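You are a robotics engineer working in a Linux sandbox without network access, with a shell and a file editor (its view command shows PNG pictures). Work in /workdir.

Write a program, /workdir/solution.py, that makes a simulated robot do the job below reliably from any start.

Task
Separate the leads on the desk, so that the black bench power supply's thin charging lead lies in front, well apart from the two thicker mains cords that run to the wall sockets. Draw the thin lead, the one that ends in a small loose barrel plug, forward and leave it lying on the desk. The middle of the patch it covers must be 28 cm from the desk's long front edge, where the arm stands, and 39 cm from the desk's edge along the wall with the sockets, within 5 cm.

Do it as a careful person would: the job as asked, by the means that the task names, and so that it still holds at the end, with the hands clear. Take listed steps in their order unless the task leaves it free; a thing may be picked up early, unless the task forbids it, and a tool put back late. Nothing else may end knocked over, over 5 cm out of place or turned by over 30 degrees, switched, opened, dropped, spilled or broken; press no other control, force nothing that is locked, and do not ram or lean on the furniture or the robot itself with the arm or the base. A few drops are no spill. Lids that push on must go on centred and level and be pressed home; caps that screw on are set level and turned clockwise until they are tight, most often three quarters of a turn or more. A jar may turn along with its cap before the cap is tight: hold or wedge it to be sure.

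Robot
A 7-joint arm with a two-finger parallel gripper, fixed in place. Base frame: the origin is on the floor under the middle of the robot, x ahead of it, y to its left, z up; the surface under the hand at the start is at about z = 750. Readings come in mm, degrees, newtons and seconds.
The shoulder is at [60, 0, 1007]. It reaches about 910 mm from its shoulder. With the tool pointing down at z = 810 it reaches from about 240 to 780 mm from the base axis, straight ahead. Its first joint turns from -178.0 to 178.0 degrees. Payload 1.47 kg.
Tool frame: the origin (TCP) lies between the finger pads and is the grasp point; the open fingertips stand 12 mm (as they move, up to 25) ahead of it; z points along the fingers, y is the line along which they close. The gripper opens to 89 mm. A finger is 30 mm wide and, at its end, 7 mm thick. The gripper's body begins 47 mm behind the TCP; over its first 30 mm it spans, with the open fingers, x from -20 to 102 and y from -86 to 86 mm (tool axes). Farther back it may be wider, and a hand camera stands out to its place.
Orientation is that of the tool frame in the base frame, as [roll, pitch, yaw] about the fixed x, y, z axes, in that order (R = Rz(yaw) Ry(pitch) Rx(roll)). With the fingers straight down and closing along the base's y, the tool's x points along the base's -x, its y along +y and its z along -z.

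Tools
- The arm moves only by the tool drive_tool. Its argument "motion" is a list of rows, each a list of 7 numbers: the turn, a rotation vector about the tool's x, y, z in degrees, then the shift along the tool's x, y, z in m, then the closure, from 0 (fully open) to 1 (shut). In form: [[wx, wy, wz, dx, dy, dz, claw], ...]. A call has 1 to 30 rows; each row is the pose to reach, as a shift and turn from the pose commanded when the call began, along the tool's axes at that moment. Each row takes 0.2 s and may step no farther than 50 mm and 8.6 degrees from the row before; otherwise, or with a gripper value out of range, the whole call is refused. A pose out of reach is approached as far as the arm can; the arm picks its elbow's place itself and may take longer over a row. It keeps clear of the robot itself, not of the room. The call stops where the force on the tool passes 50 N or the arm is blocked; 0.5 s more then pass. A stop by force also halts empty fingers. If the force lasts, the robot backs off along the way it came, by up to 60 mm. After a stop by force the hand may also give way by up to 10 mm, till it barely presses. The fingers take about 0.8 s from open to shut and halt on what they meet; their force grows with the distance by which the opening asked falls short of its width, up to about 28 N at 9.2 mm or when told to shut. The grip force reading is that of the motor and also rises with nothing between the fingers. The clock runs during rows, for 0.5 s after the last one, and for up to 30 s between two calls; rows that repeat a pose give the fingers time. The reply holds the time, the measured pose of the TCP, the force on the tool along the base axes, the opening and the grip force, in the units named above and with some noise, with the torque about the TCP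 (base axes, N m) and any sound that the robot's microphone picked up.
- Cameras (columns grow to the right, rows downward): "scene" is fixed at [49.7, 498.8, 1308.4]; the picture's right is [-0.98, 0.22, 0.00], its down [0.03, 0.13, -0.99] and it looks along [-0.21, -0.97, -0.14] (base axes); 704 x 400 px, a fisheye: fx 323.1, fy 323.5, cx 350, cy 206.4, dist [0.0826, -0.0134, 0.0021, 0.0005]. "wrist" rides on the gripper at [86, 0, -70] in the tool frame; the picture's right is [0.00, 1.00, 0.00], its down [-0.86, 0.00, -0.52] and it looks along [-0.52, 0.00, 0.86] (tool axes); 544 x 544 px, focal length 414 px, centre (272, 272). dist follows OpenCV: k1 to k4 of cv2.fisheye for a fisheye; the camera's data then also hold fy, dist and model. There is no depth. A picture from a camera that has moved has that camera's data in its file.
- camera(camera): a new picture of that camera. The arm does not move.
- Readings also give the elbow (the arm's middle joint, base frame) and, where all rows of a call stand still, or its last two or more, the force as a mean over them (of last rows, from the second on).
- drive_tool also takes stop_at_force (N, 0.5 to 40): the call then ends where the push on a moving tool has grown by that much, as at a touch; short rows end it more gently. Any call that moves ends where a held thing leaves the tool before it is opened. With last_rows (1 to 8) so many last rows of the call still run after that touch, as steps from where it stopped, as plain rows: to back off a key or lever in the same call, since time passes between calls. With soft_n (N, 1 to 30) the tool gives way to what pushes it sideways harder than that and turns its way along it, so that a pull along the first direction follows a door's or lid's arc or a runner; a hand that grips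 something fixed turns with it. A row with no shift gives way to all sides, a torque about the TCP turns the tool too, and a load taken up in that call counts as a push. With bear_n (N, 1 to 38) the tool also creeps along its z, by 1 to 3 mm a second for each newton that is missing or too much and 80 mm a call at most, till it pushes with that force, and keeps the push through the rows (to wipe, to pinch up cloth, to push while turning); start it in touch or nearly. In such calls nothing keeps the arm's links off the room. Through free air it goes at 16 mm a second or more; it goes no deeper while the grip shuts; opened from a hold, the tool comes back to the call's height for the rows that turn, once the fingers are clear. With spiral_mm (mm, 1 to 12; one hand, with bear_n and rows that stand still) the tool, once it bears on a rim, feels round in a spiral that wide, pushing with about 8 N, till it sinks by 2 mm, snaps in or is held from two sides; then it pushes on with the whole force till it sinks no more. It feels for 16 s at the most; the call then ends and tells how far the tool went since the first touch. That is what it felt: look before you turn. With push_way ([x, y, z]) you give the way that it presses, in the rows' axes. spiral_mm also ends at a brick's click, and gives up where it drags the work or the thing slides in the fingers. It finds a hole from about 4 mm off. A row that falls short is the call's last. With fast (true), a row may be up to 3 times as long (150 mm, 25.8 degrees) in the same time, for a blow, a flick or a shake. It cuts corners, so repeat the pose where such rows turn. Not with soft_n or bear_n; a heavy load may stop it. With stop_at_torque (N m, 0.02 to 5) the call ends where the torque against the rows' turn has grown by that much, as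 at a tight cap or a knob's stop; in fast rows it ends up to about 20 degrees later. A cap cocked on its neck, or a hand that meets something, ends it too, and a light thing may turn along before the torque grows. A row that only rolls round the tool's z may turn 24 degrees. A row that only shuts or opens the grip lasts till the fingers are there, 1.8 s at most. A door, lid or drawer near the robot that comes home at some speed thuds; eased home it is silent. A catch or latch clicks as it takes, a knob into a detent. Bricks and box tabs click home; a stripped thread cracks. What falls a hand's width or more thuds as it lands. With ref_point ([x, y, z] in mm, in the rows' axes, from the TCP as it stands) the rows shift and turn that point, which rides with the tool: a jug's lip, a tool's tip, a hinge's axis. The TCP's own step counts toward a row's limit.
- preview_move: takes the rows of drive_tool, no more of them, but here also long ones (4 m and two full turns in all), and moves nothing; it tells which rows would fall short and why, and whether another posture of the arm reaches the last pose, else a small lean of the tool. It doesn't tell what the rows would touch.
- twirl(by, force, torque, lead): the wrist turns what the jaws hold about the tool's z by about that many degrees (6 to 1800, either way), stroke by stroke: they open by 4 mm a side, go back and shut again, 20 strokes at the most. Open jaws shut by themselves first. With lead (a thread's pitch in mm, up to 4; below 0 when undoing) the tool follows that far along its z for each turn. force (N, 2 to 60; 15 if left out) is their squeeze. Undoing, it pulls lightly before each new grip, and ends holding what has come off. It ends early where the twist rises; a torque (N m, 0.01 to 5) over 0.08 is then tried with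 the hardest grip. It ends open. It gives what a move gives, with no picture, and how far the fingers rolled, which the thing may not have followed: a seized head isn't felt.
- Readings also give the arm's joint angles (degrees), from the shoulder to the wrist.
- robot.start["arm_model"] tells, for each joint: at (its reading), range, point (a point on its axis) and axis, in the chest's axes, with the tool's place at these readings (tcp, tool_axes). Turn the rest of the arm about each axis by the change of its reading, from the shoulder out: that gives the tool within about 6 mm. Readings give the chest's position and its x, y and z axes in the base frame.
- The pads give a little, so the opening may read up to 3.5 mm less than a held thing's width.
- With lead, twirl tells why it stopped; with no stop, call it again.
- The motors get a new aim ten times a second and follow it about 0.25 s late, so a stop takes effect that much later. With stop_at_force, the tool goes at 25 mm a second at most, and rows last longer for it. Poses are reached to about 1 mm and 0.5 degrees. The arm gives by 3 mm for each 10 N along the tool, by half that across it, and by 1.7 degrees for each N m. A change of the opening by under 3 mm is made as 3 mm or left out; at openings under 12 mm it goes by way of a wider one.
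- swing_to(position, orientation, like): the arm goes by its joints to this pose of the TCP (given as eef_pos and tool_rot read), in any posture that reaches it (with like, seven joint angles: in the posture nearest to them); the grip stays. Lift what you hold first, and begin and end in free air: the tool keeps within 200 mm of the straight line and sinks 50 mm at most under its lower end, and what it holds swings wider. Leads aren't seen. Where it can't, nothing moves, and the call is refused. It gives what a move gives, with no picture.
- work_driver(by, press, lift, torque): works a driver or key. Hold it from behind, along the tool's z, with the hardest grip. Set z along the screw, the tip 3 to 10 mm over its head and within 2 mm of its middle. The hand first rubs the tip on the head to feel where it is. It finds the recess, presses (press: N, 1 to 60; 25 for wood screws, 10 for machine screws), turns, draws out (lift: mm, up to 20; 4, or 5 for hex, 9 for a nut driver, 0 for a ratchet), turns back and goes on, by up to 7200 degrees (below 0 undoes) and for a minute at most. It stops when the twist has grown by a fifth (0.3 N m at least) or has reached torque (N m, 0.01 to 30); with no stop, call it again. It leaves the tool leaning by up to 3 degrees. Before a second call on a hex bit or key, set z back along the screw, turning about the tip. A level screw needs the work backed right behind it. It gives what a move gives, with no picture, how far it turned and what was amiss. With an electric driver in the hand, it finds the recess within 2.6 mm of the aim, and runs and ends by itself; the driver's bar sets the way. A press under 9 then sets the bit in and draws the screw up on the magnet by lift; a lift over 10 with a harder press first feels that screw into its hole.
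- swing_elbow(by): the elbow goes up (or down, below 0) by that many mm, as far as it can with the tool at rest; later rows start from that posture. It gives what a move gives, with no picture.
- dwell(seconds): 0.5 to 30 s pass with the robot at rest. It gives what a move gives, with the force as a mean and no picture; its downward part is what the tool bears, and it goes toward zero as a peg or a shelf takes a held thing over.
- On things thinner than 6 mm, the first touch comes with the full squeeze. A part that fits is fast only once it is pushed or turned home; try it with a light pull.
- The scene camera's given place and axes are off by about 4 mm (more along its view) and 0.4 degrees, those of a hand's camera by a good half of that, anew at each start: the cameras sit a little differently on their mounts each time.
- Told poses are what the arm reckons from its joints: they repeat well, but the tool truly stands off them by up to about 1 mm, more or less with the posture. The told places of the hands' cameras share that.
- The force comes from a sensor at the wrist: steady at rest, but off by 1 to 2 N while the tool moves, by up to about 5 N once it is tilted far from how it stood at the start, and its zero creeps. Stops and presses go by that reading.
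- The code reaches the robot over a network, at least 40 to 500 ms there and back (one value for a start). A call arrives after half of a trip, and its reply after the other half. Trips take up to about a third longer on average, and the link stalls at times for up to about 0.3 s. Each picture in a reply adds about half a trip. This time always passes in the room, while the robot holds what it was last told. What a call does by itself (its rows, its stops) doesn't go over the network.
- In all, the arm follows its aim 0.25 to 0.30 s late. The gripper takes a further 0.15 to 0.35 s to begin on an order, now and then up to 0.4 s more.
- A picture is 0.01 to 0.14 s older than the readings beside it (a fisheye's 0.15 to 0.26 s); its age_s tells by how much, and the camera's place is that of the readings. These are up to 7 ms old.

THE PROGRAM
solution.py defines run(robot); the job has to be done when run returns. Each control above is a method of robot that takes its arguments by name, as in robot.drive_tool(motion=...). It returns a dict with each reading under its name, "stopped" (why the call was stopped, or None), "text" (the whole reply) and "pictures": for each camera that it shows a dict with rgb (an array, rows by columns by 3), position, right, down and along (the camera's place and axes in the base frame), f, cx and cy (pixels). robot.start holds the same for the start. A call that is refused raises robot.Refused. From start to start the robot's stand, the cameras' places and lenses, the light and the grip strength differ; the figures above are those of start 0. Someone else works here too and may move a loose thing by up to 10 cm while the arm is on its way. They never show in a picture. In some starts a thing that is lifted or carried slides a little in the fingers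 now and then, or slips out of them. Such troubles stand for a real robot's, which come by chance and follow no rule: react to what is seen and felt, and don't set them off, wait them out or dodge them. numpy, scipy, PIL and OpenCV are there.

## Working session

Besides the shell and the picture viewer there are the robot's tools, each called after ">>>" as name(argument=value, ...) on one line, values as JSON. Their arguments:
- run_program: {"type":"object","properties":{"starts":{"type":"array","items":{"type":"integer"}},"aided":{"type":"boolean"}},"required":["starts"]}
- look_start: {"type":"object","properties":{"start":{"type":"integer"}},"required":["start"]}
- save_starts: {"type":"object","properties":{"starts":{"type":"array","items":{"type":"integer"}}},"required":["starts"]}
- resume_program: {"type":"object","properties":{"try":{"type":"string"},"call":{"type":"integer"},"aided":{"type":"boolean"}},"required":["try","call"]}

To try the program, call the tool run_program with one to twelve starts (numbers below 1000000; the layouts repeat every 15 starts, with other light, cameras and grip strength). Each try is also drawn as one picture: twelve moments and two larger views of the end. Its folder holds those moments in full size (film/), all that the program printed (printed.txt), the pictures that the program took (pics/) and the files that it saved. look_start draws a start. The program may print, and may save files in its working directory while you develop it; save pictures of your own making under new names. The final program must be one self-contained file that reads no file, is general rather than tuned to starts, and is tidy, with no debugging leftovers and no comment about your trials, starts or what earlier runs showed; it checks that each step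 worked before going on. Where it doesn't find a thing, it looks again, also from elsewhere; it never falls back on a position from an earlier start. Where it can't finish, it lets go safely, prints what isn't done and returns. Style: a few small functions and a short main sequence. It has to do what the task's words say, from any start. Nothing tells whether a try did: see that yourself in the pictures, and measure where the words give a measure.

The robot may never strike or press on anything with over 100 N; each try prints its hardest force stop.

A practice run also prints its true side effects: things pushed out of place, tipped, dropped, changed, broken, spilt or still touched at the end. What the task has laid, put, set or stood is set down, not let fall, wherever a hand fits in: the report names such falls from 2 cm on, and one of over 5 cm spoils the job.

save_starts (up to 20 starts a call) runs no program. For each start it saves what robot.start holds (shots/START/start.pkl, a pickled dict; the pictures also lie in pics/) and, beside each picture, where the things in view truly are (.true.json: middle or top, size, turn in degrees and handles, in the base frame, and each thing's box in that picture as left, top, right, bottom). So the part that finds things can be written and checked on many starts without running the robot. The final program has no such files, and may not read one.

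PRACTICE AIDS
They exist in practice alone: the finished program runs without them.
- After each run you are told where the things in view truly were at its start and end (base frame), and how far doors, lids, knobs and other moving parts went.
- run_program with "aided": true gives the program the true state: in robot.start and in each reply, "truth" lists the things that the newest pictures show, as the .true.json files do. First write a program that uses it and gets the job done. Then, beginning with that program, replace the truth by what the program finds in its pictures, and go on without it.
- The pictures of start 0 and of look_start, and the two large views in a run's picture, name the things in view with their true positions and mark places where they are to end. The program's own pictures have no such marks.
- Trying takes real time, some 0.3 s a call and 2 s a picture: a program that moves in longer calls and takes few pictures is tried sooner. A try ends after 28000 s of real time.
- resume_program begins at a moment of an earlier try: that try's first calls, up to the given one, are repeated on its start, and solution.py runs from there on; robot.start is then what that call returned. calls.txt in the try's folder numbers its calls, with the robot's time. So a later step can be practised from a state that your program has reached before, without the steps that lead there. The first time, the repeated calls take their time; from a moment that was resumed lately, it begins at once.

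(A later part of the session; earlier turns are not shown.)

>>> run_program(starts=[0,1,2,3,4,5,15,16,18,19,23,31], aided=true)

```text
start 0: the program ran to its end; ended at 43 s after 25 calls; force stops 0; side effects: none; picture: runs/007_start0/film.png
truly, at the start (base frame, mm): charging lead middle [665.0, -31.0, 753.0]; repair desk top [570.0, 250.0, 750.0], turned -90.0 degrees; bit case lid middle [529.0, 206.0, 781.0], turned to -0.0 degrees (shut 0.0, open 125.0); flat bit middle [494.0, 221.0, 766.0], turned -62.0 degrees; cross bit middle [476.0, 211.0, 766.0], turned -62.0 degrees; hex bit middle [512.0, 231.0, 766.0], turned -62.0 degrees; flat bit middle [499.0, 212.0, 766.0], turned -62.0 degrees; cross bit middle [481.0, 202.0, 766.0], turned -62.0 degrees; hex bit middle [517.0, 221.0, 766.0], turned -62.0 degrees; flat bit middle [504.0, 202.0, 766.0], turned -62.0 degrees; cross bit middle [486.0, 193.0, 766.0], turned -62.0 degrees; star bit middle [530.0, 240.0, 766.0], turned -62.0 degrees; hex bit middle [522.0, 212.0, 766.0], turned -62.0 degrees; flat bit middle [509.0, 193.0, 766.0], turned -62.0 degrees; star bit middle [535.0, 231.0, 766.0], turned -62.0 degrees; cross bit middle [491.0, 183.0, 766.0], turned -62.0 degrees
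truly, at the end (base frame, mm): charging lead middle [538.0, -23.0, 753.0]; voltage dial middle [723.0, 78.0, 842.0], turned to 0.0 degrees (shut 0.0, open 240.0); charging plug middle [587.0, 93.0, 756.0], turned -51.0 degrees; carton flap middle [581.0, -293.0, 848.0], turned to -0.0 degrees (shut 0.0, open 120.0); toothbrush middle [392.0, 17.0, 756.0], turned 21.0 degrees; power supply switch middle [721.0, 153.0, 837.0], turned to -12.0 degrees (shut -12.0, open 12.0); dusting brush middle [368.0, 69.0, 756.0], turned 23.0 degrees; cross bit middle [496.0, 174.0, 766.0], turned -62.0 degrees; bit case lid middle [529.0, 206.0, 781.0], turned to -0.0 degrees (shut 0.0, open 125.0); flat bit middle [514.0, 184.0, 766.0], turned -62.0 degrees; cross bit middle [491.0, 183.0, 766.0], turned -62.0 degrees; hex bit middle [532.0, 194.0, 766.0], turned -62.0 degrees; flat bit middle [509.0, 193.0, 766.0], turned -62.0 degrees; cross bit middle [486.0, 193.0, 766.0], turned -62.0 degrees; hex bit middle [527.0, 203.0, 766.0], turned -62.0 degrees; star bit middle [550.0, 204.0, 766.0], turned -62.0 degrees
truly, parts that move: bit case lid turns from 0 (shut) to 125 (open) degrees: -0 at the start, -0 to -0 on the way, -0 at the end; voltage dial turns from 0 (shut) to 240 (open) degrees: 0 at the start, 0 to 0 on the way, 0 at the end; carton flap turns from 0 (shut) to 120 (open) degrees: -0 at the start, -0 to -0 on the way, -0 at the end; power supply switch turns from -12 (shut) to 12 (open) degrees: -12 at the start, -12 to -12 on the way, -12 at the end; top drawer unit drawer slides from 0 (shut) to 385 (open) mm: 0 at the start, 0 to 0 on the way, 0 at the end
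.1] F [-0.3, 0.0, -0.2] w 31.6 0.0 stop None j [13.4, 41.1, -37.7, 77.6, 25.1, 69.7, -146.2] [] t 19.6
   TRUTH {'name': 'charging lead', 'centre': [665.0, -31.0, 753.0], 'corners': [[746.0, -118.0, 752.0], [678.0, 109.0, 770.0], [590.0, 67.0, 756.0], [685.0, -147.0, 752.0]], 'top_z': 770.0}
   TRUTH {'name': 'charging plug', 'centre': [586.0, 90.0, 756.0], 'size': [12.0, 10.0, 40.0], 'yaw': 8.0, 'tilt': 90, 'foot_top_z': [750.0, 762.0]}
move [ 678. -135.  790.] -> [678.7, -135.2, 790.9] [-179.9, 0.2, 120.0] F [0.0, -0.1, -0.2] w 31.6 0.1 stop None j [12.6, 48.9, -34.2, 83.2, 30.1, 57.2, -148.9] [] t 21.8
move [ 678. -135.  765.] -> [678.3, -134.1, 774.7] [-179.9, 0.1, 120.0] F [-0.1, -0.5, 0.7] w 31.6 0.0 stop stopped in row 8: the force on the tool changed by as much as was asked; the commanded pose now lies on the row's line, as far along as the tool got j [12.1, 50.2, -33.1, 83.6, 30.5, 55.4, -149.1] [] t 23.9
move [ 678. -135.  776.] -> [677.9, -135.4, 775.6] [-179.9, 0.1, 120.0] F [-0.1, -0.5, 0.1] w 31.6 0.0 stop None j [12.0, 50.0, -33.2, 83.6, 30.4, 55.5, -149.2] [] t 24.8
grip 1.0 [677.9, -135.4, 775.7] F [0.0, -0.5, 0.2] w 3.1 27.4 None
grip 1.0 [677.9, -135.4, 775.7] F [-0.1, -0.5, 0.2] w 3.1 27.7 None
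move [ 678. -135.  781.] -> [677.8, -135.8, 779.7] [-179.9, 0.1, 120.0] F [-0.1, -0.4, -0.1] w 3.1 27.6 stop None j [12.0, 49.6, -33.3, 83.7, 30.1, 55.8, -149.1] [] t 29.0
move [ 440. -110.  781.] -> [439.1, -110.3, 780.1] [179.7, 0.0, 90.1] F [0.1, 0.0, -0.1] w 3.1 27.7 stop None j [41.3, 12.7, -55.2, 144.1, 21.3, 29.9, -122.0] [] t 34.4
move [ 440. -110.  776.] -> [440.4, -109.6, 776.7] [179.8, 0.1, 90.2] F [-0.1, -0.2, -0.1] w 3.1 28.5 stop None j [40.4, 13.7, -53.9, 143.8, 22.8, 29.7, -122.9] [] t 35.5
grip 0.7 [440.3, -109.5, 776.8] F [-0.3, -0.3, -0.3] w 27.2 0.0 None
move [ 440. -110.  900.] -> [440.4, -109.7, 899.6] [179.7, 0.0, 90.2] F [-0.4, -0.4, 0.0] w 27.2 0.1 stop None j [44.8, -17.8, -59.0, 138.1, -19.1, 52.7, -91.3] [] t 39.8
move [ 532.  -30. 1066.] -> [533.4, -29.8, 1065.1] [-180.0, -30.7, -0.2] F [-0.1, 1.5, -0.1] w 88.8 0.1 stop None j [20.7, -24.3, -22.5, 134.6, -12.9, 37.7, 5.8] [] t 42.9
   TRUTH {'name': 'charging lead', 'centre': [538.0, -23.0, 753.0], 'corners': [[678.0, 109.0, 770.0], [658.0, 109.0, 756.0], [444.0, -122.0, 752.0], [500.0, -144.0, 752.0]], 'top_z': 770.0}
   TRUTH {'name': 'charging plug', 'centre': [587.0, 93.0, 756.0], 'size': [12.0, 10.0, 40.0], 'yaw': -51.0, 'tilt': 90, 'foot_top_z': [750.0, 762.0]}

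start 1: the program ran to its end; ended at 43 s after 25 calls; force stops 0; side effects: none; picture: runs/007_start1/film.png
truly, at the start (base frame, mm): charging lead middle [562.0, 519.0, 753.0]; repair desk top [297.0, 651.0, 750.0], turned -45.0 degrees; dusting brush middle [282.0, 379.0, 756.0], turned 68.0 degrees; toothbrush middle [336.0, 360.0, 756.0], turned 66.0 degrees; cross bit middle [288.0, 548.0, 766.0], turned -16.0 degrees; cross bit middle [278.0, 551.0, 766.0], turned -16.0 degrees; cross bit middle [267.0, 554.0, 766.0], turned -16.0 degrees; rubber pad middle [190.0, 524.0, 753.0], turned 40.0 degrees; case screw middle [181.0, 522.0, 753.0], turned -75.0 degrees; cross bit middle [257.0, 557.0, 766.0], turned -16.0 degrees; screw tin middle [162.0, 536.0, 764.0], turned -45.0 degrees; flat bit middle [304.0, 564.0, 766.0], turned -16.0 degrees; flat bit middle [293.0, 567.0, 766.0], turned -16.0 degrees; bit case lid middle [299.0, 591.0, 781.0], turned to -0.0 degrees (shut 0.0, open 125.0); flat bit middle [283.0, 570.0, 766.0], turned -16.0 degrees; flat bit middle [273.0, 573.0, 766.0], turned -16.0 degrees
truly, at the end (base frame, mm): charging lead middle [520.0, 428.0, 753.0]; repair desk top [297.0, 651.0, 750.0], turned -45.0 degrees; charging plug middle [423.0, 423.0, 756.0], turned 3.0 degrees; voltage dial middle [526.0, 638.0, 842.0], turned to 0.0 degrees (shut 0.0, open 240.0); carton flap middle [688.0, 275.0, 848.0], turned to -0.0 degrees (shut 0.0, open 120.0); toothbrush middle [336.0, 360.0, 756.0], turned 66.0 degrees; power supply switch middle [472.0, 689.0, 837.0], turned to -12.0 degrees (shut -12.0, open 12.0); dusting brush middle [282.0, 379.0, 756.0], turned 68.0 degrees; cross bit middle [298.0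, 545.0, 766.0], turned -16.0 degrees; bit case lid middle [299.0, 591.0, 781.0], turned to -0.0 degrees (shut 0.0, open 125.0); flat bit middle [304.0, 564.0, 766.0], turned -16.0 degrees; cross bit middle [288.0, 548.0, 766.0], turned -16.0 degrees; hex bit middle [309.0, 584.0, 766.0], turned -16.0 degrees; flat bit middle [293.0, 567.0, 766.0], turned -16.0 degrees; cross bit middle [278.0, 551.0, 766.0], turned -16.0 degrees; power unit carton middle [686.0, 283.0, 799.0], turned 17.0 degrees
truly, parts that move: bit case lid turns from 0 (shut) to 125 (open) degrees: -0 at the start, -0 to -0 on the way, -0 at the end; voltage dial turns from 0 (shut) to 240 (open) degrees: 0 at the start, 0 to 0 on the way, 0 at the end; power supply switch turns from -12 (shut) to 12 (open) degrees: -12 at the start, -12 to -12 on the way, -12 at the end; carton flap turns from 0 (shut) to 120 (open) degrees: -0 at the start, -0 to -0 on the way, -0 at the end
130)
move [497. 498. 900.] -> [496.8, 497.9, 900.7] [179.9, -0.2, 120.1] F [-0.3, 0.1, 0.1] w 31.1 0.1 stop None j [43.6, 42.8, 8.1, 66.7, -5.7, 70.7, -68.6] [] t 20.4
   TRUTH {'name': 'charging lead', 'centre': [562.0, 519.0, 753.0], 'corners': [[682.0, 515.0, 752.0], [472.0, 627.0, 770.0], [440.0, 535.0, 756.0], [659.0, 451.0, 752.0]], 'top_z': 770.0}
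   TRUTH {'name': 'charging plug', 'centre': [421.0, 549.0, 756.0], 'size': [12.0, 10.0, 40.0], 'yaw': 53.0, 'tilt': 90, 'foot_top_z': [750.0, 762.0]}
move [497. 498. 790.] -> [497.8, 497.2, 790.0] [179.9, -0.1, 120.1] F [0.1, -0.5, -0.4] w 31.1 0.1 stop None j [43.2, 49.7, 8.0, 73.5, -7.1, 57.2, -67.8] [] t 22.4
move [497. 498. 765.] -> [496.9, 497.3, 774.6] [180.0, -0.1, 120.1] F [0.0, -0.3, 0.5] w 31.1 0.1 stop stopped in row 7: the force on the tool changed by as much as was asked; the commanded pose now lies on the row's line, as far along as the tool got j [43.3, 51.0, 8.0, 73.8, -7.4, 55.6, -67.7] [] t 24.7
move [497. 498. 776.] -> [497.1, 497.3, 775.6] [180.0, -0.1, 120.1] F [-0.3, -0.2, -0.1] w 31.1 0.0 stop None j [43.2, 50.9, 8.0, 73.9, -7.4, 55.7, -67.7] [] t 25.8
grip 1.0 [497.1, 497.4, 775.6] F [-0.1, 0.0, 0.0] w 3.2 27.5 None
grip 1.0 [497.1, 497.4, 775.6] F [0.0, 0.0, 0.2] w 3.2 27.8 None
move [497. 498. 781.] -> [496.9, 497.0, 780.8] [180.0, -0.1, 120.2] F [0.0, -0.2, -0.4] w 3.2 27.9 stop None j [43.2, 50.4, 8.1, 73.8, -7.3, 56.2, -67.7] [] t 30.3
move [431. 333. 781.] -> [431.7, 333.1, 780.5] [179.8, -0.1, 95.2] F [0.1, 0.2, -0.1] w 3.2 28.2 stop None j [37.5, 22.1, 4.4, 122.1, -2.8, 35.7, -51.3] [] t 34.9
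move [431. 333. 776.] -> [431.6, 332.9, 775.6] [179.9, -0.1, 95.3] F [0.2, 0.2, 0.0] w 3.2 28.1 stop None j [37.5, 22.7, 4.4, 122.1, -3.0, 35.1, -51.3] [] t 36.1
grip 0.7 [431.5, 332.9, 775.6] F [0.2, -0.1, -0.2] w 26.5 0.0 None
move [431. 333. 900.] -> [430.9, 333.2, 900.4] [179.8, -0.1, 95.3] F [0.3, -0.1, -0.3] w 26.5 0.1 stop None j [36.1, 9.5, 6.0, 116.9, -1.2, 53.5, -52.4] [] t 40.1
move [ 468.  426. 1066.] -> [468.8, 426.3, 1064.9] [-179.9, -30.6, 44.6] F [0.2, -1.6, -1.4] w 88.4 0.0 stop None j [38.6, 0.3, 7.9, 112.5, -1.6, 36.6, 2.8] [] t 42.6
   TRUTH {'name': 'charging lead', 'centre': [520.0, 428.0, 753.0], 'corners': [[614.0, 450.0, 752.0], [470.0, 626.0, 766.0], [436.0, 315.0, 752.0], [590.0, 338.0, 752.0]], 'top_z': 770.0}
   TRUTH {'name': 'charging plug', 'centre': [423.0, 423.0, 756.0], 'size': [12.0, 10.0, 40.0], 'yaw': 3.0, 'tilt': 90, 'foot_top_z': [750.0, 762.0]}

start 2: the program ran to its end; ended at 38 s after 25 calls; force stops 1, the hardest at 50 N; side effects: none; picture: runs/007_start2/film.png
truly, at the start (base frame, mm): charging lead middle [527.0, 484.0, 753.0]; repair desk top [261.0, 615.0, 750.0], turned -45.0 degrees; toothbrush middle [300.0, 325.0, 756.0], turned 66.0 degrees; dusting brush middle [246.0, 344.0, 756.0], turned 68.0 degrees; cross bit middle [262.0, 509.0, 766.0], turned -16.0 degrees; cross bit middle [252.0, 512.0, 766.0], turned -16.0 degrees; charging plug middle [386.0, 514.0, 756.0], turned 53.0 degrees; cross bit middle [242.0, 515.0, 766.0], turned -16.0 degrees; flat bit middle [268.0, 529.0, 766.0], turned -16.0 degrees; bit case lid middle [264.0, 555.0, 781.0], turned to -0.0 degrees (shut 0.0, open 125.0); cross bit middle [232.0, 518.0, 766.0], turned -16.0 degrees; flat bit middle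 [258.0, 532.0, 766.0], turned -16.0 degrees; flat bit middle [248.0, 535.0, 766.0], turned -16.0 degrees; hex bit middle [274.0, 549.0, 766.0], turned -16.0 degrees; flat bit middle [238.0, 538.0, 766.0], turned -16.0 degrees; bit case middle [270.0, 560.0, 760.0], turned -16.0 degrees
truly, at the end (base frame, mm): charging lead middle [527.0, 484.0, 753.0]; repair desk top [261.0, 615.0, 750.0], turned -45.0 degrees; voltage dial middle [491.0, 602.0, 842.0], turned to 0.0 degrees (shut 0.0, open 240.0); charging plug middle [386.0, 514.0, 756.0], turned 53.0 degrees; toothbrush middle [300.0, 325.0, 756.0], turned 66.0 degrees; carton flap middle [653.0, 240.0, 848.0], turned to -0.0 degrees (shut 0.0, open 120.0); power supply switch middle [436.0, 654.0, 837.0], turned to -12.0 degrees (shut -12.0, open 12.0); dusting brush middle [246.0, 344.0, 756.0], turned 68.0 degrees; cross bit middle [262.0, 509.0, 766.0], turned -16.0 degrees; bit case lid middle [264.0, 555.0, 781.0], turned to -0.0 degrees (shut 0.0, open 125.0); flat bit middle [268.0, 529.0, 766.0], turned -16.0 degrees; cross bit middle [252.0, 512.0, 766.0], turned -16.0 degrees; hex bit middle [274.0, 549.0, 766.0], turned -16.0 degrees; flat bit middle [258.0, 532.0, 766.0], turned -16.0 degrees; cross bit middle [242.0, 515.0, 766.0], turned -16.0 degrees; hex bit middle [264.0, 552.0, 766.0], turned -16.0 degrees
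truly, parts that move: bit case lid turns from 0 (shut) to 125 (open) degrees: -0 at the start, -0 to -0 on the way, -0 at the end; voltage dial turns from 0 (shut) to 240 (open) degrees: 0 at the start, 0 to 0 on the way, 0 at the end; power supply switch turns from -12 (shut) to 12 (open) degrees: -12 at the start, -12 to -12 on the way, -12 at the end; carton flap turns from 0 (shut) to 120 (open) degrees: -0 at the start, -0 to -0 on the way, -0 at the end
.6, 1.6, 73.9, -28.3] [] t 17.8
   TRUTH {'name': 'charging lead', 'centre': [527.0, 484.0, 753.0], 'corners': [[647.0, 480.0, 752.0], [437.0, 592.0, 770.0], [404.0, 500.0, 756.0], [624.0, 416.0, 752.0]], 'top_z': 770.0}
   TRUTH {'name': 'charging plug', 'centre': [386.0, 514.0, 756.0], 'size': [12.0, 10.0, 40.0], 'yaw': 53.0, 'tilt': 90, 'foot_top_z': [750.0, 762.0]}
move [518. 499. 790.] -> [519.5, 498.6, 807.8] [180.0, -0.1, 75.1] F [0.5, -0.5, 1.4] w 31.5 0.0 stop stopped in row 3: the force on the tool passed its limit at 50 N (the readings are from after the stop); the commanded pose is now the measured one j [48.1, 51.9, -1.4, 66.1, 1.3, 62.0, -28.4] [] t 19.6
move [518. 499. 765.] -> [518.7, 499.2, 807.9] [180.0, -0.1, 75.2] F [-0.3, -0.2, 1.1] w 31.5 0.0 stop stopped in row 2: the force on the tool changed by as much as was asked; the commanded pose now lies on the row's line, as far along as the tool got j [48.2, 51.8, -1.3, 66.2, 1.3, 61.9, -28.4] [] t 20.8
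move [518. 499. 809.] -> [518.8, 499.2, 808.0] [180.0, -0.1, 75.1] F [-0.1, 0.3, 0.0] w 31.5 0.0 stop None j [48.2, 51.8, -1.3, 66.3, 1.2, 61.8, -28.3] [] t 22.5
grip 1.0 [518.7, 499.2, 807.8] F [-0.1, 0.1, 0.1] w 0.0 22.8 None
grip 1.0 [518.8, 499.2, 808.0] F [-0.1, 0.1, 0.1] w 0.0 22.8 None
move [518. 499. 814.] -> [518.6, 499.0, 813.6] [180.0, -0.2, 75.1] F [-0.1, 0.0, 0.1] w 0.0 22.8 stop None j [48.2, 51.3, -1.3, 66.3, 1.2, 62.3, -28.3] [] t 26.2
move [445. 290. 814.] -> [444.6, 289.5, 814.9] [-179.7, 0.3, 75.1] F [-0.1, -0.1, 0.1] w 0.0 23.1 stop None j [39.2, 15.4, -2.3, 124.8, 0.9, 40.3, -38.8] [] t 31.7
move [445. 290. 809.] -> [444.6, 290.0, 808.9] [-179.7, 0.4, 75.1] F [0.1, 0.1, 0.1] w 0.0 22.6 stop None j [39.2, 16.2, -2.2, 124.8, 1.0, 39.5, -38.8] [] t 32.8
grip 0.7 [444.5, 290.0, 809.1] F [0.1, 0.0, 0.1] w 26.9 0.0 None
move [445. 290. 900.] -> [445.1, 289.2, 900.2] [-179.7, 0.4, 75.1] F [-0.1, 0.0, -0.1] w 26.9 0.1 stop None j [38.6, 6.9, -1.7, 120.1, 0.2, 53.5, -38.4] [] t 36.1
move [ 432.  390. 1066.] -> [431.8, 390.0, 1065.3] [179.8, -31.2, 44.9] F [-0.1, -0.5, 0.0] w 88.9 0.1 stop None j [40.2, -9.9, 6.1, 123.7, 0.0, 35.0, 1.7] [] t 38.0
   TRUTH {'name': 'charging lead', 'centre': [527.0, 484.0, 753.0], 'corners': [[647.0, 480.0, 752.0], [437.0, 592.0, 770.0], [404.0, 500.0, 756.0], [624.0, 416.0, 752.0]], 'top_z': 770.0}
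   TRUTH {'name': 'charging plug', 'centre': [386.0, 514.0, 756.0], 'size': [12.0, 10.0, 40.0], 'yaw': 53.0, 'tilt': 90, 'foot_top_z': [750.0, 762.0]}

start 3: the program crashed; ended at 2 s after 2 calls; force stops 0; side effects: none; picture: runs/007_start3/film.png
truly, at the start (base frame, mm): charging lead middle [665.0, -31.0, 753.0]; repair desk top [570.0, 250.0, 750.0], turned -90.0 degrees; spare netbook keyboard middle [335.0, -230.0, 752.0], turned -86.0 degrees; carton flap middle [581.0, -292.0, 848.0], turned to -0.0 degrees (shut 0.0, open 120.0); power unit carton middle [585.0, -285.0, 799.0], turned -28.0 degrees; toothbrush middle [392.0, 17.0, 756.0], turned 21.0 degrees; bench power supply plug middle [750.0, -438.0, 880.0], turned 180.0 degrees; dusting brush middle [368.0, 69.0, 756.0], turned 23.0 degrees
truly, at the end (base frame, mm): charging lead middle [665.0, -31.0, 753.0]; repair desk top [570.0, 250.0, 750.0], turned -90.0 degrees; spare netbook keyboard middle [335.0, -230.0, 752.0], turned -86.0 degrees; carton flap middle [581.0, -292.0, 848.0], turned to -0.0 degrees (shut 0.0, open 120.0); toothbrush middle [392.0, 17.0, 756.0], turned 21.0 degrees
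truly, parts that move: carton flap turns from 0 (shut) to 120 (open) degrees: -0 at the start, -0 to -0 on the way, -0 at the end
move [ 247. -204. 1100.] -> [246.5, -203.4, 1099.7] [-179.9, 0.2, 180.0] F [0.6, 0.7, -0.7] w 88.8 0.0 stop None j [-44.5, -39.0, -2.0, 128.9, -1.2, 89.9, 134.0] [] t 1.6
Traceback (most recent call last):
  File "solution.py", line 65, in run
    swing(a,*campose(360*e+[0,0,1250],b),[float(b),-30,0,110,0,70,0]); shot(a)
    ~~~~~^^^^^^^^^^^^^^^^^^^^^^^^^^^^^^^^^^^^^^^^^^^^^^^^^^^^^^^^^^^^
  File "solution.py", line 39, in swing
    a.last=a.r.swing_to(position=[float(x) for x in p],orientation=[float(x) for x in R.as_euler('xyz',degrees=True)],like=like)
           ~~~~~~~~~~~~^^^^^^^^^^^^^^^^^^^^^^^^^^^^^^^^^^^^^^^^^^^^^^^^^^^^^^^^^^^^^^^^^^^^^^^^^^^^^^^^^^^^^^^^^^^^^^^^^^^^^^^^^
Refused: it found no way there; nothing moved

start 4: the program ran to its end; ended at 44 s after 25 calls; force stops 0; side effects: none; picture: runs/007_start4/film.png
truly, at the start (base frame, mm): charging lead middle [562.0, 519.0, 753.0]; repair desk top [297.0, 651.0, 750.0], turned -45.0 degrees; spare netbook keyboard middle [470.0, 145.0, 752.0], turned -41.0 degrees; carton flap middle [688.0, 275.0, 848.0], turned to -0.0 degrees (shut 0.0, open 120.0); power unit carton middle [686.0, 283.0, 799.0], turned 17.0 degrees; toothbrush middle [336.0, 360.0, 756.0], turned 66.0 degrees; dusting brush middle [282.0, 379.0, 756.0], turned 68.0 degrees
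truly, at the end (base frame, mm): charging lead middle [562.0, 519.0, 753.0]; repair desk top [297.0, 651.0, 750.0], turned -45.0 degrees; voltage dial middle [527.0, 638.0, 842.0], turned to 0.0 degrees (shut 0.0, open 240.0); charging plug middle [421.0, 549.0, 756.0], turned 53.0 degrees; carton flap middle [688.0, 275.0, 848.0], turned to -0.0 degrees (shut 0.0, open 120.0); toothbrush middle [336.0, 360.0, 756.0], turned 66.0 degrees; power supply switch middle [472.0, 689.0, 837.0], turned to -12.0 degrees (shut -12.0, open 12.0); dusting brush middle [282.0, 379.0, 756.0], turned 68.0 degrees; bit case lid middle [299.0, 591.0, 781.0], turned to -0.0 degrees (shut 0.0, open 125.0); flat bit middle [304.0, 564.0, 766.0], turned -16.0 degrees; hex bit middle [309.0, 584.0, 766.0], turned -16.0 degrees; flat bit middle [293.0, 567.0, 766.0], turned -16.0 degrees; cross bit middle [278.0, 551.0, 766.0], turned -16.0 degrees; hex bit middle [299.0, 587.0, 766.0], turned -16.0 degrees; power unit carton middle [686.0, 283.0, 799.0], turned 17.0 degrees; star bit middle [315.0, 604.0, 766.0], turned -16.0 degrees
truly, parts that move: carton flap turns from 0 (shut) to 120 (open) degrees: -0 at the start, -0 to -0 on the way, -0 at the end; bit case lid turns from 0 (shut) to 125 (open) degrees: -0 at the start, -0 to -0 on the way, -0 at the end; voltage dial turns from 0 (shut) to 240 (open) degrees: 0 at the start, 0 to 0 on the way, 0 at the end; power supply switch turns from -12 (shut) to 12 (open) degrees: -12 at the start, -12 to -12 on the way, -12 at the end
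0, 290), -150)
move [554. 535. 900.] -> [547.1, 528.0, 915.7] [179.2, -2.7, 72.7] F [-0.1, 0.5, 0.1] w 31.2 0.0 stop None j [44.6, 64.4, 10.7, 26.8, -9.3, 86.4, -23.4] [] t 20.3
   TRUTH {'name': 'charging lead', 'centre': [562.0, 519.0, 753.0], 'corners': [[682.0, 515.0, 752.0], [472.0, 627.0, 770.0], [440.0, 535.0, 756.0], [659.0, 451.0, 752.0]], 'top_z': 770.0}
   TRUTH {'name': 'charging plug', 'centre': [421.0, 549.0, 756.0], 'size': [12.0, 10.0, 40.0], 'yaw': 53.0, 'tilt': 90, 'foot_top_z': [750.0, 762.0]}
move [554. 535. 790.] -> [553.8, 538.5, 805.5] [179.6, -3.3, 73.0] F [-7.4, -3.5, 18.7] w 33.6 5.3 stop None j [44.5, 68.2, 7.5, 38.0, -6.3, 70.9, -24.0] [] t 22.6
move [554. 535. 765.] -> [554.9, 537.7, 804.4] [179.6, -2.9, 72.8] F [0.4, -0.9, 2.6] w 32.0 0.0 stop stopped in row 2: the force on the tool changed by as much as was asked; the commanded pose now lies on the row's line, as far along as the tool got j [44.6, 69.0, 7.4, 36.5, -6.3, 72.0, -23.9] [] t 23.8
move [554. 535. 805.] -> [554.3, 534.6, 806.2] [179.1, -2.7, 72.3] F [0.7, 1.4, 3.4] w 31.7 0.1 stop None j [44.5, 66.7, 7.1, 40.5, -6.6, 70.2, -23.0] [] t 24.9
grip 1.0 [553.6, 533.9, 803.2] F [0.1, 0.1, 0.2] w 0.0 22.8 None
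grip 1.0 [553.6, 533.9, 803.3] F [0.1, 0.2, 0.2] w 0.0 22.7 None
move [554. 535. 810.] -> [554.0, 535.9, 810.0] [179.2, -2.7, 72.5] F [0.1, 0.2, 0.3] w 0.0 22.7 stop None j [44.7, 67.4, 7.2, 38.6, -6.5, 71.5, -23.2] [] t 30.0
move [481. 326. 810.] -> [481.1, 325.2, 811.1] [179.9, 0.1, 75.1] F [0.0, 0.2, 0.3] w 0.0 22.1 stop None j [29.4, 23.8, 8.8, 113.2, -5.4, 43.4, -33.6] [] t 35.4
move [481. 326. 806.] -> [481.4, 325.5, 805.5] [179.9, 0.2, 75.1] F [0.0, 0.2, 0.5] w 0.0 22.7 stop None j [29.5, 24.5, 8.8, 113.2, -5.6, 42.8, -33.5] [] t 36.7
grip 0.7 [481.4, 325.5, 805.5] F [-0.1, 0.1, 0.5] w 26.9 0.0 None
move [481. 326. 900.] -> [481.1, 325.6, 899.8] [179.9, 0.2, 75.1] F [-0.1, 0.1, 0.1] w 26.9 0.1 stop None j [28.5, 15.9, 10.1, 108.5, -3.5, 56.0, -34.9] [] t 41.0
move [ 468.  426. 1066.] -> [468.1, 426.2, 1066.3] [-179.6, -31.0, 44.4] F [-0.1, -0.1, 0.3] w 88.8 0.0 stop None j [32.8, -0.1, 13.6, 112.9, -0.9, 36.2, 2.4] [] t 43.1
   TRUTH {'name': 'charging lead', 'centre': [562.0, 519.0, 753.0], 'corners': [[682.0, 515.0, 752.0], [473.0, 628.0, 770.0], [440.0, 535.0, 756.0], [659.0, 451.0, 752.0]], 'top_z': 770.0}
   TRUTH {'name': 'charging plug', 'centre': [421.0, 549.0, 756.0], 'size': [12.0, 10.0, 40.0], 'yaw': 53.0, 'tilt': 90, 'foot_top_z': [750.0, 762.0]}

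start 5: the program ran to its end; ended at 48 s after 25 calls; force stops 0; side effects: none; picture: runs/007_start5/film.png
truly, at the start (base frame, mm): charging lead middle [527.0, 484.0, 753.0]; repair desk top [261.0, 615.0, 750.0], turned -45.0 degrees; toothbrush middle [300.0, 325.0, 756.0], turned 66.0 degrees; dusting brush middle [246.0, 344.0, 756.0], turned 68.0 degrees; charging plug middle [386.0, 514.0, 756.0], turned 53.0 degrees; spare netbook keyboard middle [435.0, 110.0, 752.0], turned -41.0 degrees; bit case lid middle [264.0, 555.0, 781.0], turned to -0.0 degrees (shut 0.0, open 125.0); bit case middle [270.0, 560.0, 760.0], turned -16.0 degrees; screw tin middle [126.0, 501.0, 764.0], turned -45.0 degrees; carton flap middle [653.0, 240.0, 848.0], turned to -0.0 degrees (shut 0.0, open 120.0); memory module middle [279.0, 596.0, 754.0], turned -16.0 degrees; voltage dial middle [491.0, 602.0, 842.0], turned to 0.0 degrees (shut 0.0, open 240.0); power unit carton middle [650.0, 248.0, 799.0], turned 17.0 degrees; power supply switch middle [436.0, 654.0, 837.0], turned to -12.0 degrees (shut -12.0, open 12.0)
truly, at the end (base frame, mm): charging lead middle [431.0, 399.0, 753.0]; repair desk top [261.0, 615.0, 750.0], turned -45.0 degrees; voltage dial middle [491.0, 602.0, 842.0], turned to 0.0 degrees (shut 0.0, open 240.0); charging plug middle [384.0, 516.0, 756.0], turned -6.0 degrees; carton flap middle [653.0, 240.0, 848.0], turned to -0.0 degrees (shut 0.0, open 120.0); toothbrush middle [300.0, 325.0, 756.0], turned 66.0 degrees; power supply switch middle [436.0, 654.0, 837.0], turned to -12.0 degrees (shut -12.0, open 12.0); dusting brush middle [246.0, 344.0, 756.0], turned 68.0 degrees; bit case lid middle [264.0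, 555.0, 781.0], turned to -0.0 degrees (shut 0.0, open 125.0); flat bit middle [268.0, 529.0, 766.0], turned -16.0 degrees; cross bit middle [252.0, 512.0, 766.0], turned -16.0 degrees; hex bit middle [274.0, 549.0, 766.0], turned -16.0 degrees; flat bit middle [258.0, 532.0, 766.0], turned -16.0 degrees; cross bit middle [242.0, 515.0, 766.0], turned -16.0 degrees; power unit carton middle [650.0, 248.0, 799.0], turned 17.0 degrees; hex bit middle [264.0, 552.0, 766.0], turned -16.0 degrees
truly, parts that move: bit case lid turns from 0 (shut) to 125 (open) degrees: -0 at the start, -0 to -0 on the way, -0 at the end; carton flap turns from 0 (shut) to 120 (open) degrees: -0 at the start, -0 to -0 on the way, -0 at the end; voltage dial turns from 0 (shut) to 240 (open) degrees: 0 at the start, 0 to 0 on the way, 0 at the end; power supply switch turns from -12 (shut) to 12 (open) degrees: -12 at the start, -12 to -12 on the way, -12 at the end
0.] -> [608.7, 418.6, 900.3] [180.0, 0.0, 164.7] F [0.0, 0.1, 0.1] w 30.8 0.1 stop None j [48.4, 54.0, -24.0, 50.0, 19.6, 79.1, -134.9] [] t 20.7
   TRUTH {'name': 'charging lead', 'centre': [527.0, 484.0, 753.0], 'corners': [[647.0, 480.0, 752.0], [437.0, 592.0, 770.0], [404.0, 500.0, 756.0], [624.0, 416.0, 752.0]], 'top_z': 770.0}
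   TRUTH {'name': 'charging plug', 'centre': [386.0, 514.0, 756.0], 'size': [12.0, 10.0, 40.0], 'yaw': 53.0, 'tilt': 90, 'foot_top_z': [750.0, 762.0]}
move [610. 419. 790.] -> [610.5, 420.6, 790.5] [-180.0, 0.0, 164.8] F [-0.3, -0.4, 0.2] w 30.8 0.1 stop None j [48.5, 59.4, -20.9, 58.3, 19.8, 65.4, -135.8] [] t 23.6
move [610. 419. 765.] -> [609.6, 419.8, 774.7] [-180.0, 0.0, 164.7] F [-0.2, -0.3, 0.4] w 30.8 0.0 stop stopped in row 7: the force on the tool changed by as much as was asked; the commanded pose now lies on the row's line, as far along as the tool got j [48.4, 60.4, -20.3, 59.1, 19.8, 63.6, -135.9] [] t 26.0
move [610. 419. 776.] -> [609.9, 417.5, 774.7] [-180.0, 0.0, 164.7] F [-0.2, -0.1, 0.1] w 30.8 0.1 stop None j [48.3, 60.0, -20.4, 59.8, 19.7, 63.3, -136.1] [] t 27.8
grip 1.0 [609.8, 417.6, 774.8] F [0.0, 0.3, 0.2] w 3.6 27.7 None
grip 1.0 [609.8, 417.6, 774.9] F [-0.1, 0.2, 0.0] w 3.6 28.2 None
move [610. 419. 781.] -> [609.2, 419.2, 780.4] [-180.0, 0.0, 164.7] F [0.5, 0.2, -0.3] w 3.6 27.9 stop None j [48.4, 59.7, -20.3, 59.5, 19.5, 63.9, -135.8] [] t 32.4
move [424. 269. 781.] -> [423.9, 268.0, 780.7] [179.7, 0.0, 135.3] F [0.0, 0.4, -0.2] w 3.2 27.9 stop None j [68.9, 18.0, -31.8, 132.3, 17.4, 33.2, -111.6] [] t 38.1
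move [424. 269. 776.] -> [423.8, 268.7, 776.5] [179.7, 0.0, 135.3] F [0.1, 0.2, 0.1] w 3.2 27.7 stop None j [70.7, 19.2, -33.4, 132.1, 19.5, 32.9, -113.1] [] t 39.4
grip 0.7 [423.7, 268.6, 776.4] F [0.1, 0.1, 0.1] w 26.4 0.0 None
move [424. 269. 900.] -> [424.1, 268.6, 899.8] [179.7, 0.0, 135.4] F [-0.1, 0.1, -0.3] w 26.4 0.0 stop None j [73.8, 1.6, -37.6, 127.2, 1.3, 51.2, -100.0] [] t 43.4
move [ 432.  390. 1066.] -> [433.9, 391.1, 1065.3] [-179.7, -30.8, 44.7] F [0.1, -0.4, -0.4] w 88.4 0.0 stop None j [70.4, -10.1, -22.8, 122.8, -8.1, 35.9, 7.4] [] t 46.7
   TRUTH {'name': 'charging lead', 'centre': [431.0, 399.0, 753.0], 'corners': [[437.0, 592.0, 770.0], [426.0, 582.0, 758.0], [434.0, 263.0, 752.0], [486.0, 283.0, 752.0]], 'top_z': 770.0}
   TRUTH {'name': 'charging plug', 'centre': [384.0, 516.0, 756.0], 'size': [12.0, 10.0, 40.0], 'yaw': -6.0, 'tilt': 90, 'foot_top_z': [750.0, 762.0]}

start 15: the program ran to its end; ended at 39 s after 25 calls; force stops 0; side effects: none; picture: runs/007_start15/film.png
truly, at the start (base frame, mm): charging lead middle [665.0, -31.0, 753.0]; repair desk top [570.0, 250.0, 750.0], turned -90.0 degrees; toothbrush middle [392.0, 17.0, 756.0], turned 21.0 degrees; dusting brush middle [368.0, 69.0, 756.0], turned 23.0 degrees; charging plug middle [586.0, 90.0, 756.0], turned 8.0 degrees; flat bit middle [514.0, 184.0, 766.0], turned -62.0 degrees; cross bit middle [486.0, 193.0, 766.0], turned -62.0 degrees; bit case lid middle [529.0, 206.0, 781.0], turned to -0.0 degrees (shut 0.0, open 125.0); flat bit middle [509.0, 193.0, 766.0], turned -62.0 degrees; cross bit middle [481.0, 202.0, 766.0], turned -62.0 degrees; flat bit middle [504.0, 202.0, 766.0], turned -62.0 degrees; hex bit middle [532.0, 194.0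, 766.0], turned -62.0 degrees; hex bit middle [527.0, 203.0, 766.0], turned -62.0 degrees; hex bit middle [522.0, 212.0, 766.0], turned -62.0 degrees; bit case middle [537.0, 205.0, 760.0], turned -62.0 degrees; star bit middle [550.0, 204.0, 766.0], turned -62.0 degrees
truly, at the end (base frame, mm): charging lead middle [536.0, -36.0, 753.0]; repair desk top [570.0, 250.0, 750.0], turned -90.0 degrees; voltage dial middle [723.0, 78.0, 842.0], turned to 0.0 degrees (shut 0.0, open 240.0); charging plug middle [563.0, 66.0, 756.0], turned -51.0 degrees; carton flap middle [581.0, -293.0, 848.0], turned to -0.0 degrees (shut 0.0, open 120.0); toothbrush middle [392.0, 17.0, 756.0], turned 21.0 degrees; power supply switch middle [721.0, 153.0, 837.0], turned to -12.0 degrees (shut -12.0, open 12.0); dusting brush middle [368.0, 69.0, 756.0], turned 23.0 degrees; cross bit middle [496.0, 174.0, 766.0], turned -62.0 degrees; bit case lid middle [529.0, 206.0, 781.0], turned to -0.0 degrees (shut 0.0, open 125.0); flat bit middle [514.0, 184.0, 766.0], turned -62.0 degrees; cross bit middle [491.0, 183.0, 766.0], turned -62.0 degrees; hex bit middle [532.0, 194.0, 766.0], turned -62.0 degrees; flat bit middle [509.0, 193.0, 766.0], turned -62.0 degrees; cross bit middle [486.0, 193.0, 766.0], turned -62.0 degrees; hex bit middle [527.0, 203.0, 766.0], turned -62.0 degrees
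truly, parts that move: bit case lid turns from 0 (shut) to 125 (open) degrees: -0 at the start, -0 to -0 on the way, -0 at the end; voltage dial turns from 0 (shut) to 240 (open) degrees: 0 at the start, 0 to 0 on the way, 0 at the end; power supply switch turns from -12 (shut) to 12 (open) degrees: -12 at the start, -12 to -12 on the way, -12 at the end; carton flap turns from 0 (shut) to 120 (open) degrees: -0 at the start, -0 to -0 on the way, -0 at the end
 40.0], 'yaw': 8.0, 'tilt': 90, 'foot_top_z': [750.0, 762.0]}
PLAN ((403, 297), -90, (165, 295), -90)
move [ 673. -103.  900.] -> [672.9, -101.5, 900.4] [-179.8, -0.1, 89.6] F [0.2, 0.1, -0.2] w 31.7 0.1 stop None j [0.4, 33.6, -13.2, 82.3, 8.1, 65.2, -103.7] [] t 17.4
   TRUTH {'name': 'charging lead', 'centre': [665.0, -31.0, 753.0], 'corners': [[746.0, -118.0, 752.0], [678.0, 109.0, 770.0], [590.0, 67.0, 756.0], [685.0, -147.0, 752.0]], 'top_z': 770.0}
move [ 673. -103.  790.] -> [673.0, -103.8, 788.6] [-179.8, -0.1, 89.7] F [0.0, -0.4, -0.2] w 31.7 0.0 stop None j [-1.0, 41.7, -11.0, 88.0, 9.4, 51.3, -104.9] [] t 18.9
move [ 673. -103.  765.] -> [673.4, -103.6, 774.7] [-179.9, 0.0, 89.7] F [0.4, -0.5, 0.8] w 31.7 0.1 stop stopped in row 7: the force on the tool changed by as much as was asked; the commanded pose now lies on the row's line, as far along as the tool got j [-1.2, 43.2, -10.6, 88.1, 9.5, 49.7, -104.9] [] t 20.9
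move [ 673. -103.  776.] -> [672.8, -102.3, 775.6] [-179.9, -0.1, 89.7] F [0.1, -0.3, 0.1] w 31.7 0.2 stop None j [-1.1, 42.9, -10.6, 88.3, 9.5, 49.7, -104.8] [] t 21.7
grip 1.0 [672.9, -102.4, 775.6] F [0.1, -0.2, 0.1] w 3.1 20.9 None
grip 1.0 [672.9, -102.4, 775.6] F [0.2, -0.5, 0.2] w 3.1 21.1 None
move [ 673. -103.  781.] -> [673.3, -103.4, 781.0] [-179.9, -0.1, 89.7] F [0.4, -0.3, -0.3] w 3.1 20.6 stop None j [-1.2, 42.5, -10.6, 88.1, 9.4, 50.3, -104.8] [] t 25.0
move [ 435. -105.  781.] -> [434.5, -105.2, 780.5] [180.0, 0.0, 90.2] F [0.5, -0.1, 0.1] w 3.1 20.5 stop None j [-1.7, 6.2, -13.6, 145.7, 3.2, 28.3, -108.2] [] t 30.4
move [ 435. -105.  776.] -> [435.5, -104.6, 775.9] [-179.9, 0.0, 90.2] F [0.2, -0.4, 0.0] w 3.1 20.6 stop None j [-1.7, 7.2, -13.4, 145.6, 3.6, 27.6, -108.4] [] t 31.4
grip 0.7 [435.9, -105.4, 776.0] F [0.3, -0.1, 0.2] w 26.4 0.0 None
move [ 435. -105.  900.] -> [433.9, -104.9, 899.5] [-179.9, 0.0, 90.2] F [0.0, -0.3, 0.0] w 26.4 0.0 stop None j [-2.0, -10.5, -13.5, 139.8, -3.1, 50.6, -103.4] [] t 35.7
move [ 532.  -30. 1066.] -> [533.3, -29.5, 1065.7] [179.9, -31.3, -0.1] F [0.0, -0.3, -0.3] w 88.8 0.1 stop None j [-11.8, -22.9, 6.9, 135.3, 8.4, 36.4, -10.0] [] t 38.7
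   TRUTH {'name': 'charging lead', 'centre': [536.0, -36.0, 753.0], 'corners': [[678.0, 109.0, 770.0], [654.0, 108.0, 755.0], [441.0, -138.0, 752.0], [509.0, -154.0, 752.0]], 'top_z': 770.0}
   TRUTH {'name': 'charging plug', 'centre': [563.0, 66.0, 756.0], 'size': [12.0, 10.0, 40.0], 'yaw': -51.0, 'tilt': 90, 'foot_top_z': [750.0, 762.0]}

start 16: the program ran to its end; ended at 39 s after 25 calls; force stops 1, the hardest at 50 N; side effects: none; picture: runs/007_start16/film.png
truly, at the start (base frame, mm): charging lead middle [562.0, 519.0, 753.0]; repair desk top [297.0, 651.0, 750.0], turned -45.0 degrees; spare netbook keyboard middle [470.0, 145.0, 752.0], turned -41.0 degrees; carton flap middle [688.0, 275.0, 848.0], turned to -0.0 degrees (shut 0.0, open 120.0); power unit carton middle [686.0, 283.0, 799.0], turned 17.0 degrees; toothbrush middle [336.0, 360.0, 756.0], turned 66.0 degrees
truly, at the end (base frame, mm): charging lead middle [562.0, 519.0, 753.0]; repair desk top [297.0, 651.0, 750.0], turned -45.0 degrees; voltage dial middle [526.0, 638.0, 842.0], turned to 0.0 degrees (shut 0.0, open 240.0); charging plug middle [421.0, 549.0, 756.0], turned 53.0 degrees; carton flap middle [688.0, 275.0, 848.0], turned to -0.0 degrees (shut 0.0, open 120.0); toothbrush middle [336.0, 360.0, 756.0], turned 66.0 degrees; power supply switch middle [472.0, 689.0, 837.0], turned to -12.0 degrees (shut -12.0, open 12.0); dusting brush middle [282.0, 379.0, 756.0], turned 68.0 degrees; bit case lid middle [299.0, 591.0, 781.0], turned to -0.0 degrees (shut 0.0, open 125.0); flat bit middle [304.0, 564.0, 766.0], turned -16.0 degrees; cross bit middle [288.0, 548.0, 766.0], turned -16.0 degrees; hex bit middle [309.0, 584.0, 766.0], turned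 -16.0 degrees; flat bit middle [293.0, 567.0, 766.0], turned -16.0 degrees; cross bit middle [278.0, 551.0, 766.0], turned -16.0 degrees; power unit carton middle [686.0, 283.0, 799.0], turned 17.0 degrees; hex bit middle [299.0, 587.0, 766.0], turned -16.0 degrees
truly, parts that move: carton flap turns from 0 (shut) to 120 (open) degrees: -0 at the start, -0 to -0 on the way, -0 at the end; bit case lid turns from 0 (shut) to 125 (open) degrees: -0 at the start, -0 to -0 on the way, -0 at the end; voltage dial turns from 0 (shut) to 240 (open) degrees: 0 at the start, 0 to 0 on the way, 0 at the end; power supply switch turns from -12 (shut) to 12 (open) degrees: -12 at the start, -12 to -12 on the way, -12 at the end
0.7] [] t 18.2
   TRUTH {'name': 'charging lead', 'centre': [562.0, 519.0, 753.0], 'corners': [[682.0, 515.0, 752.0], [472.0, 627.0, 770.0], [440.0, 535.0, 756.0], [659.0, 451.0, 752.0]], 'top_z': 770.0}
   TRUTH {'name': 'charging plug', 'centre': [421.0, 549.0, 756.0], 'size': [12.0, 10.0, 40.0], 'yaw': 53.0, 'tilt': 90, 'foot_top_z': [750.0, 762.0]}
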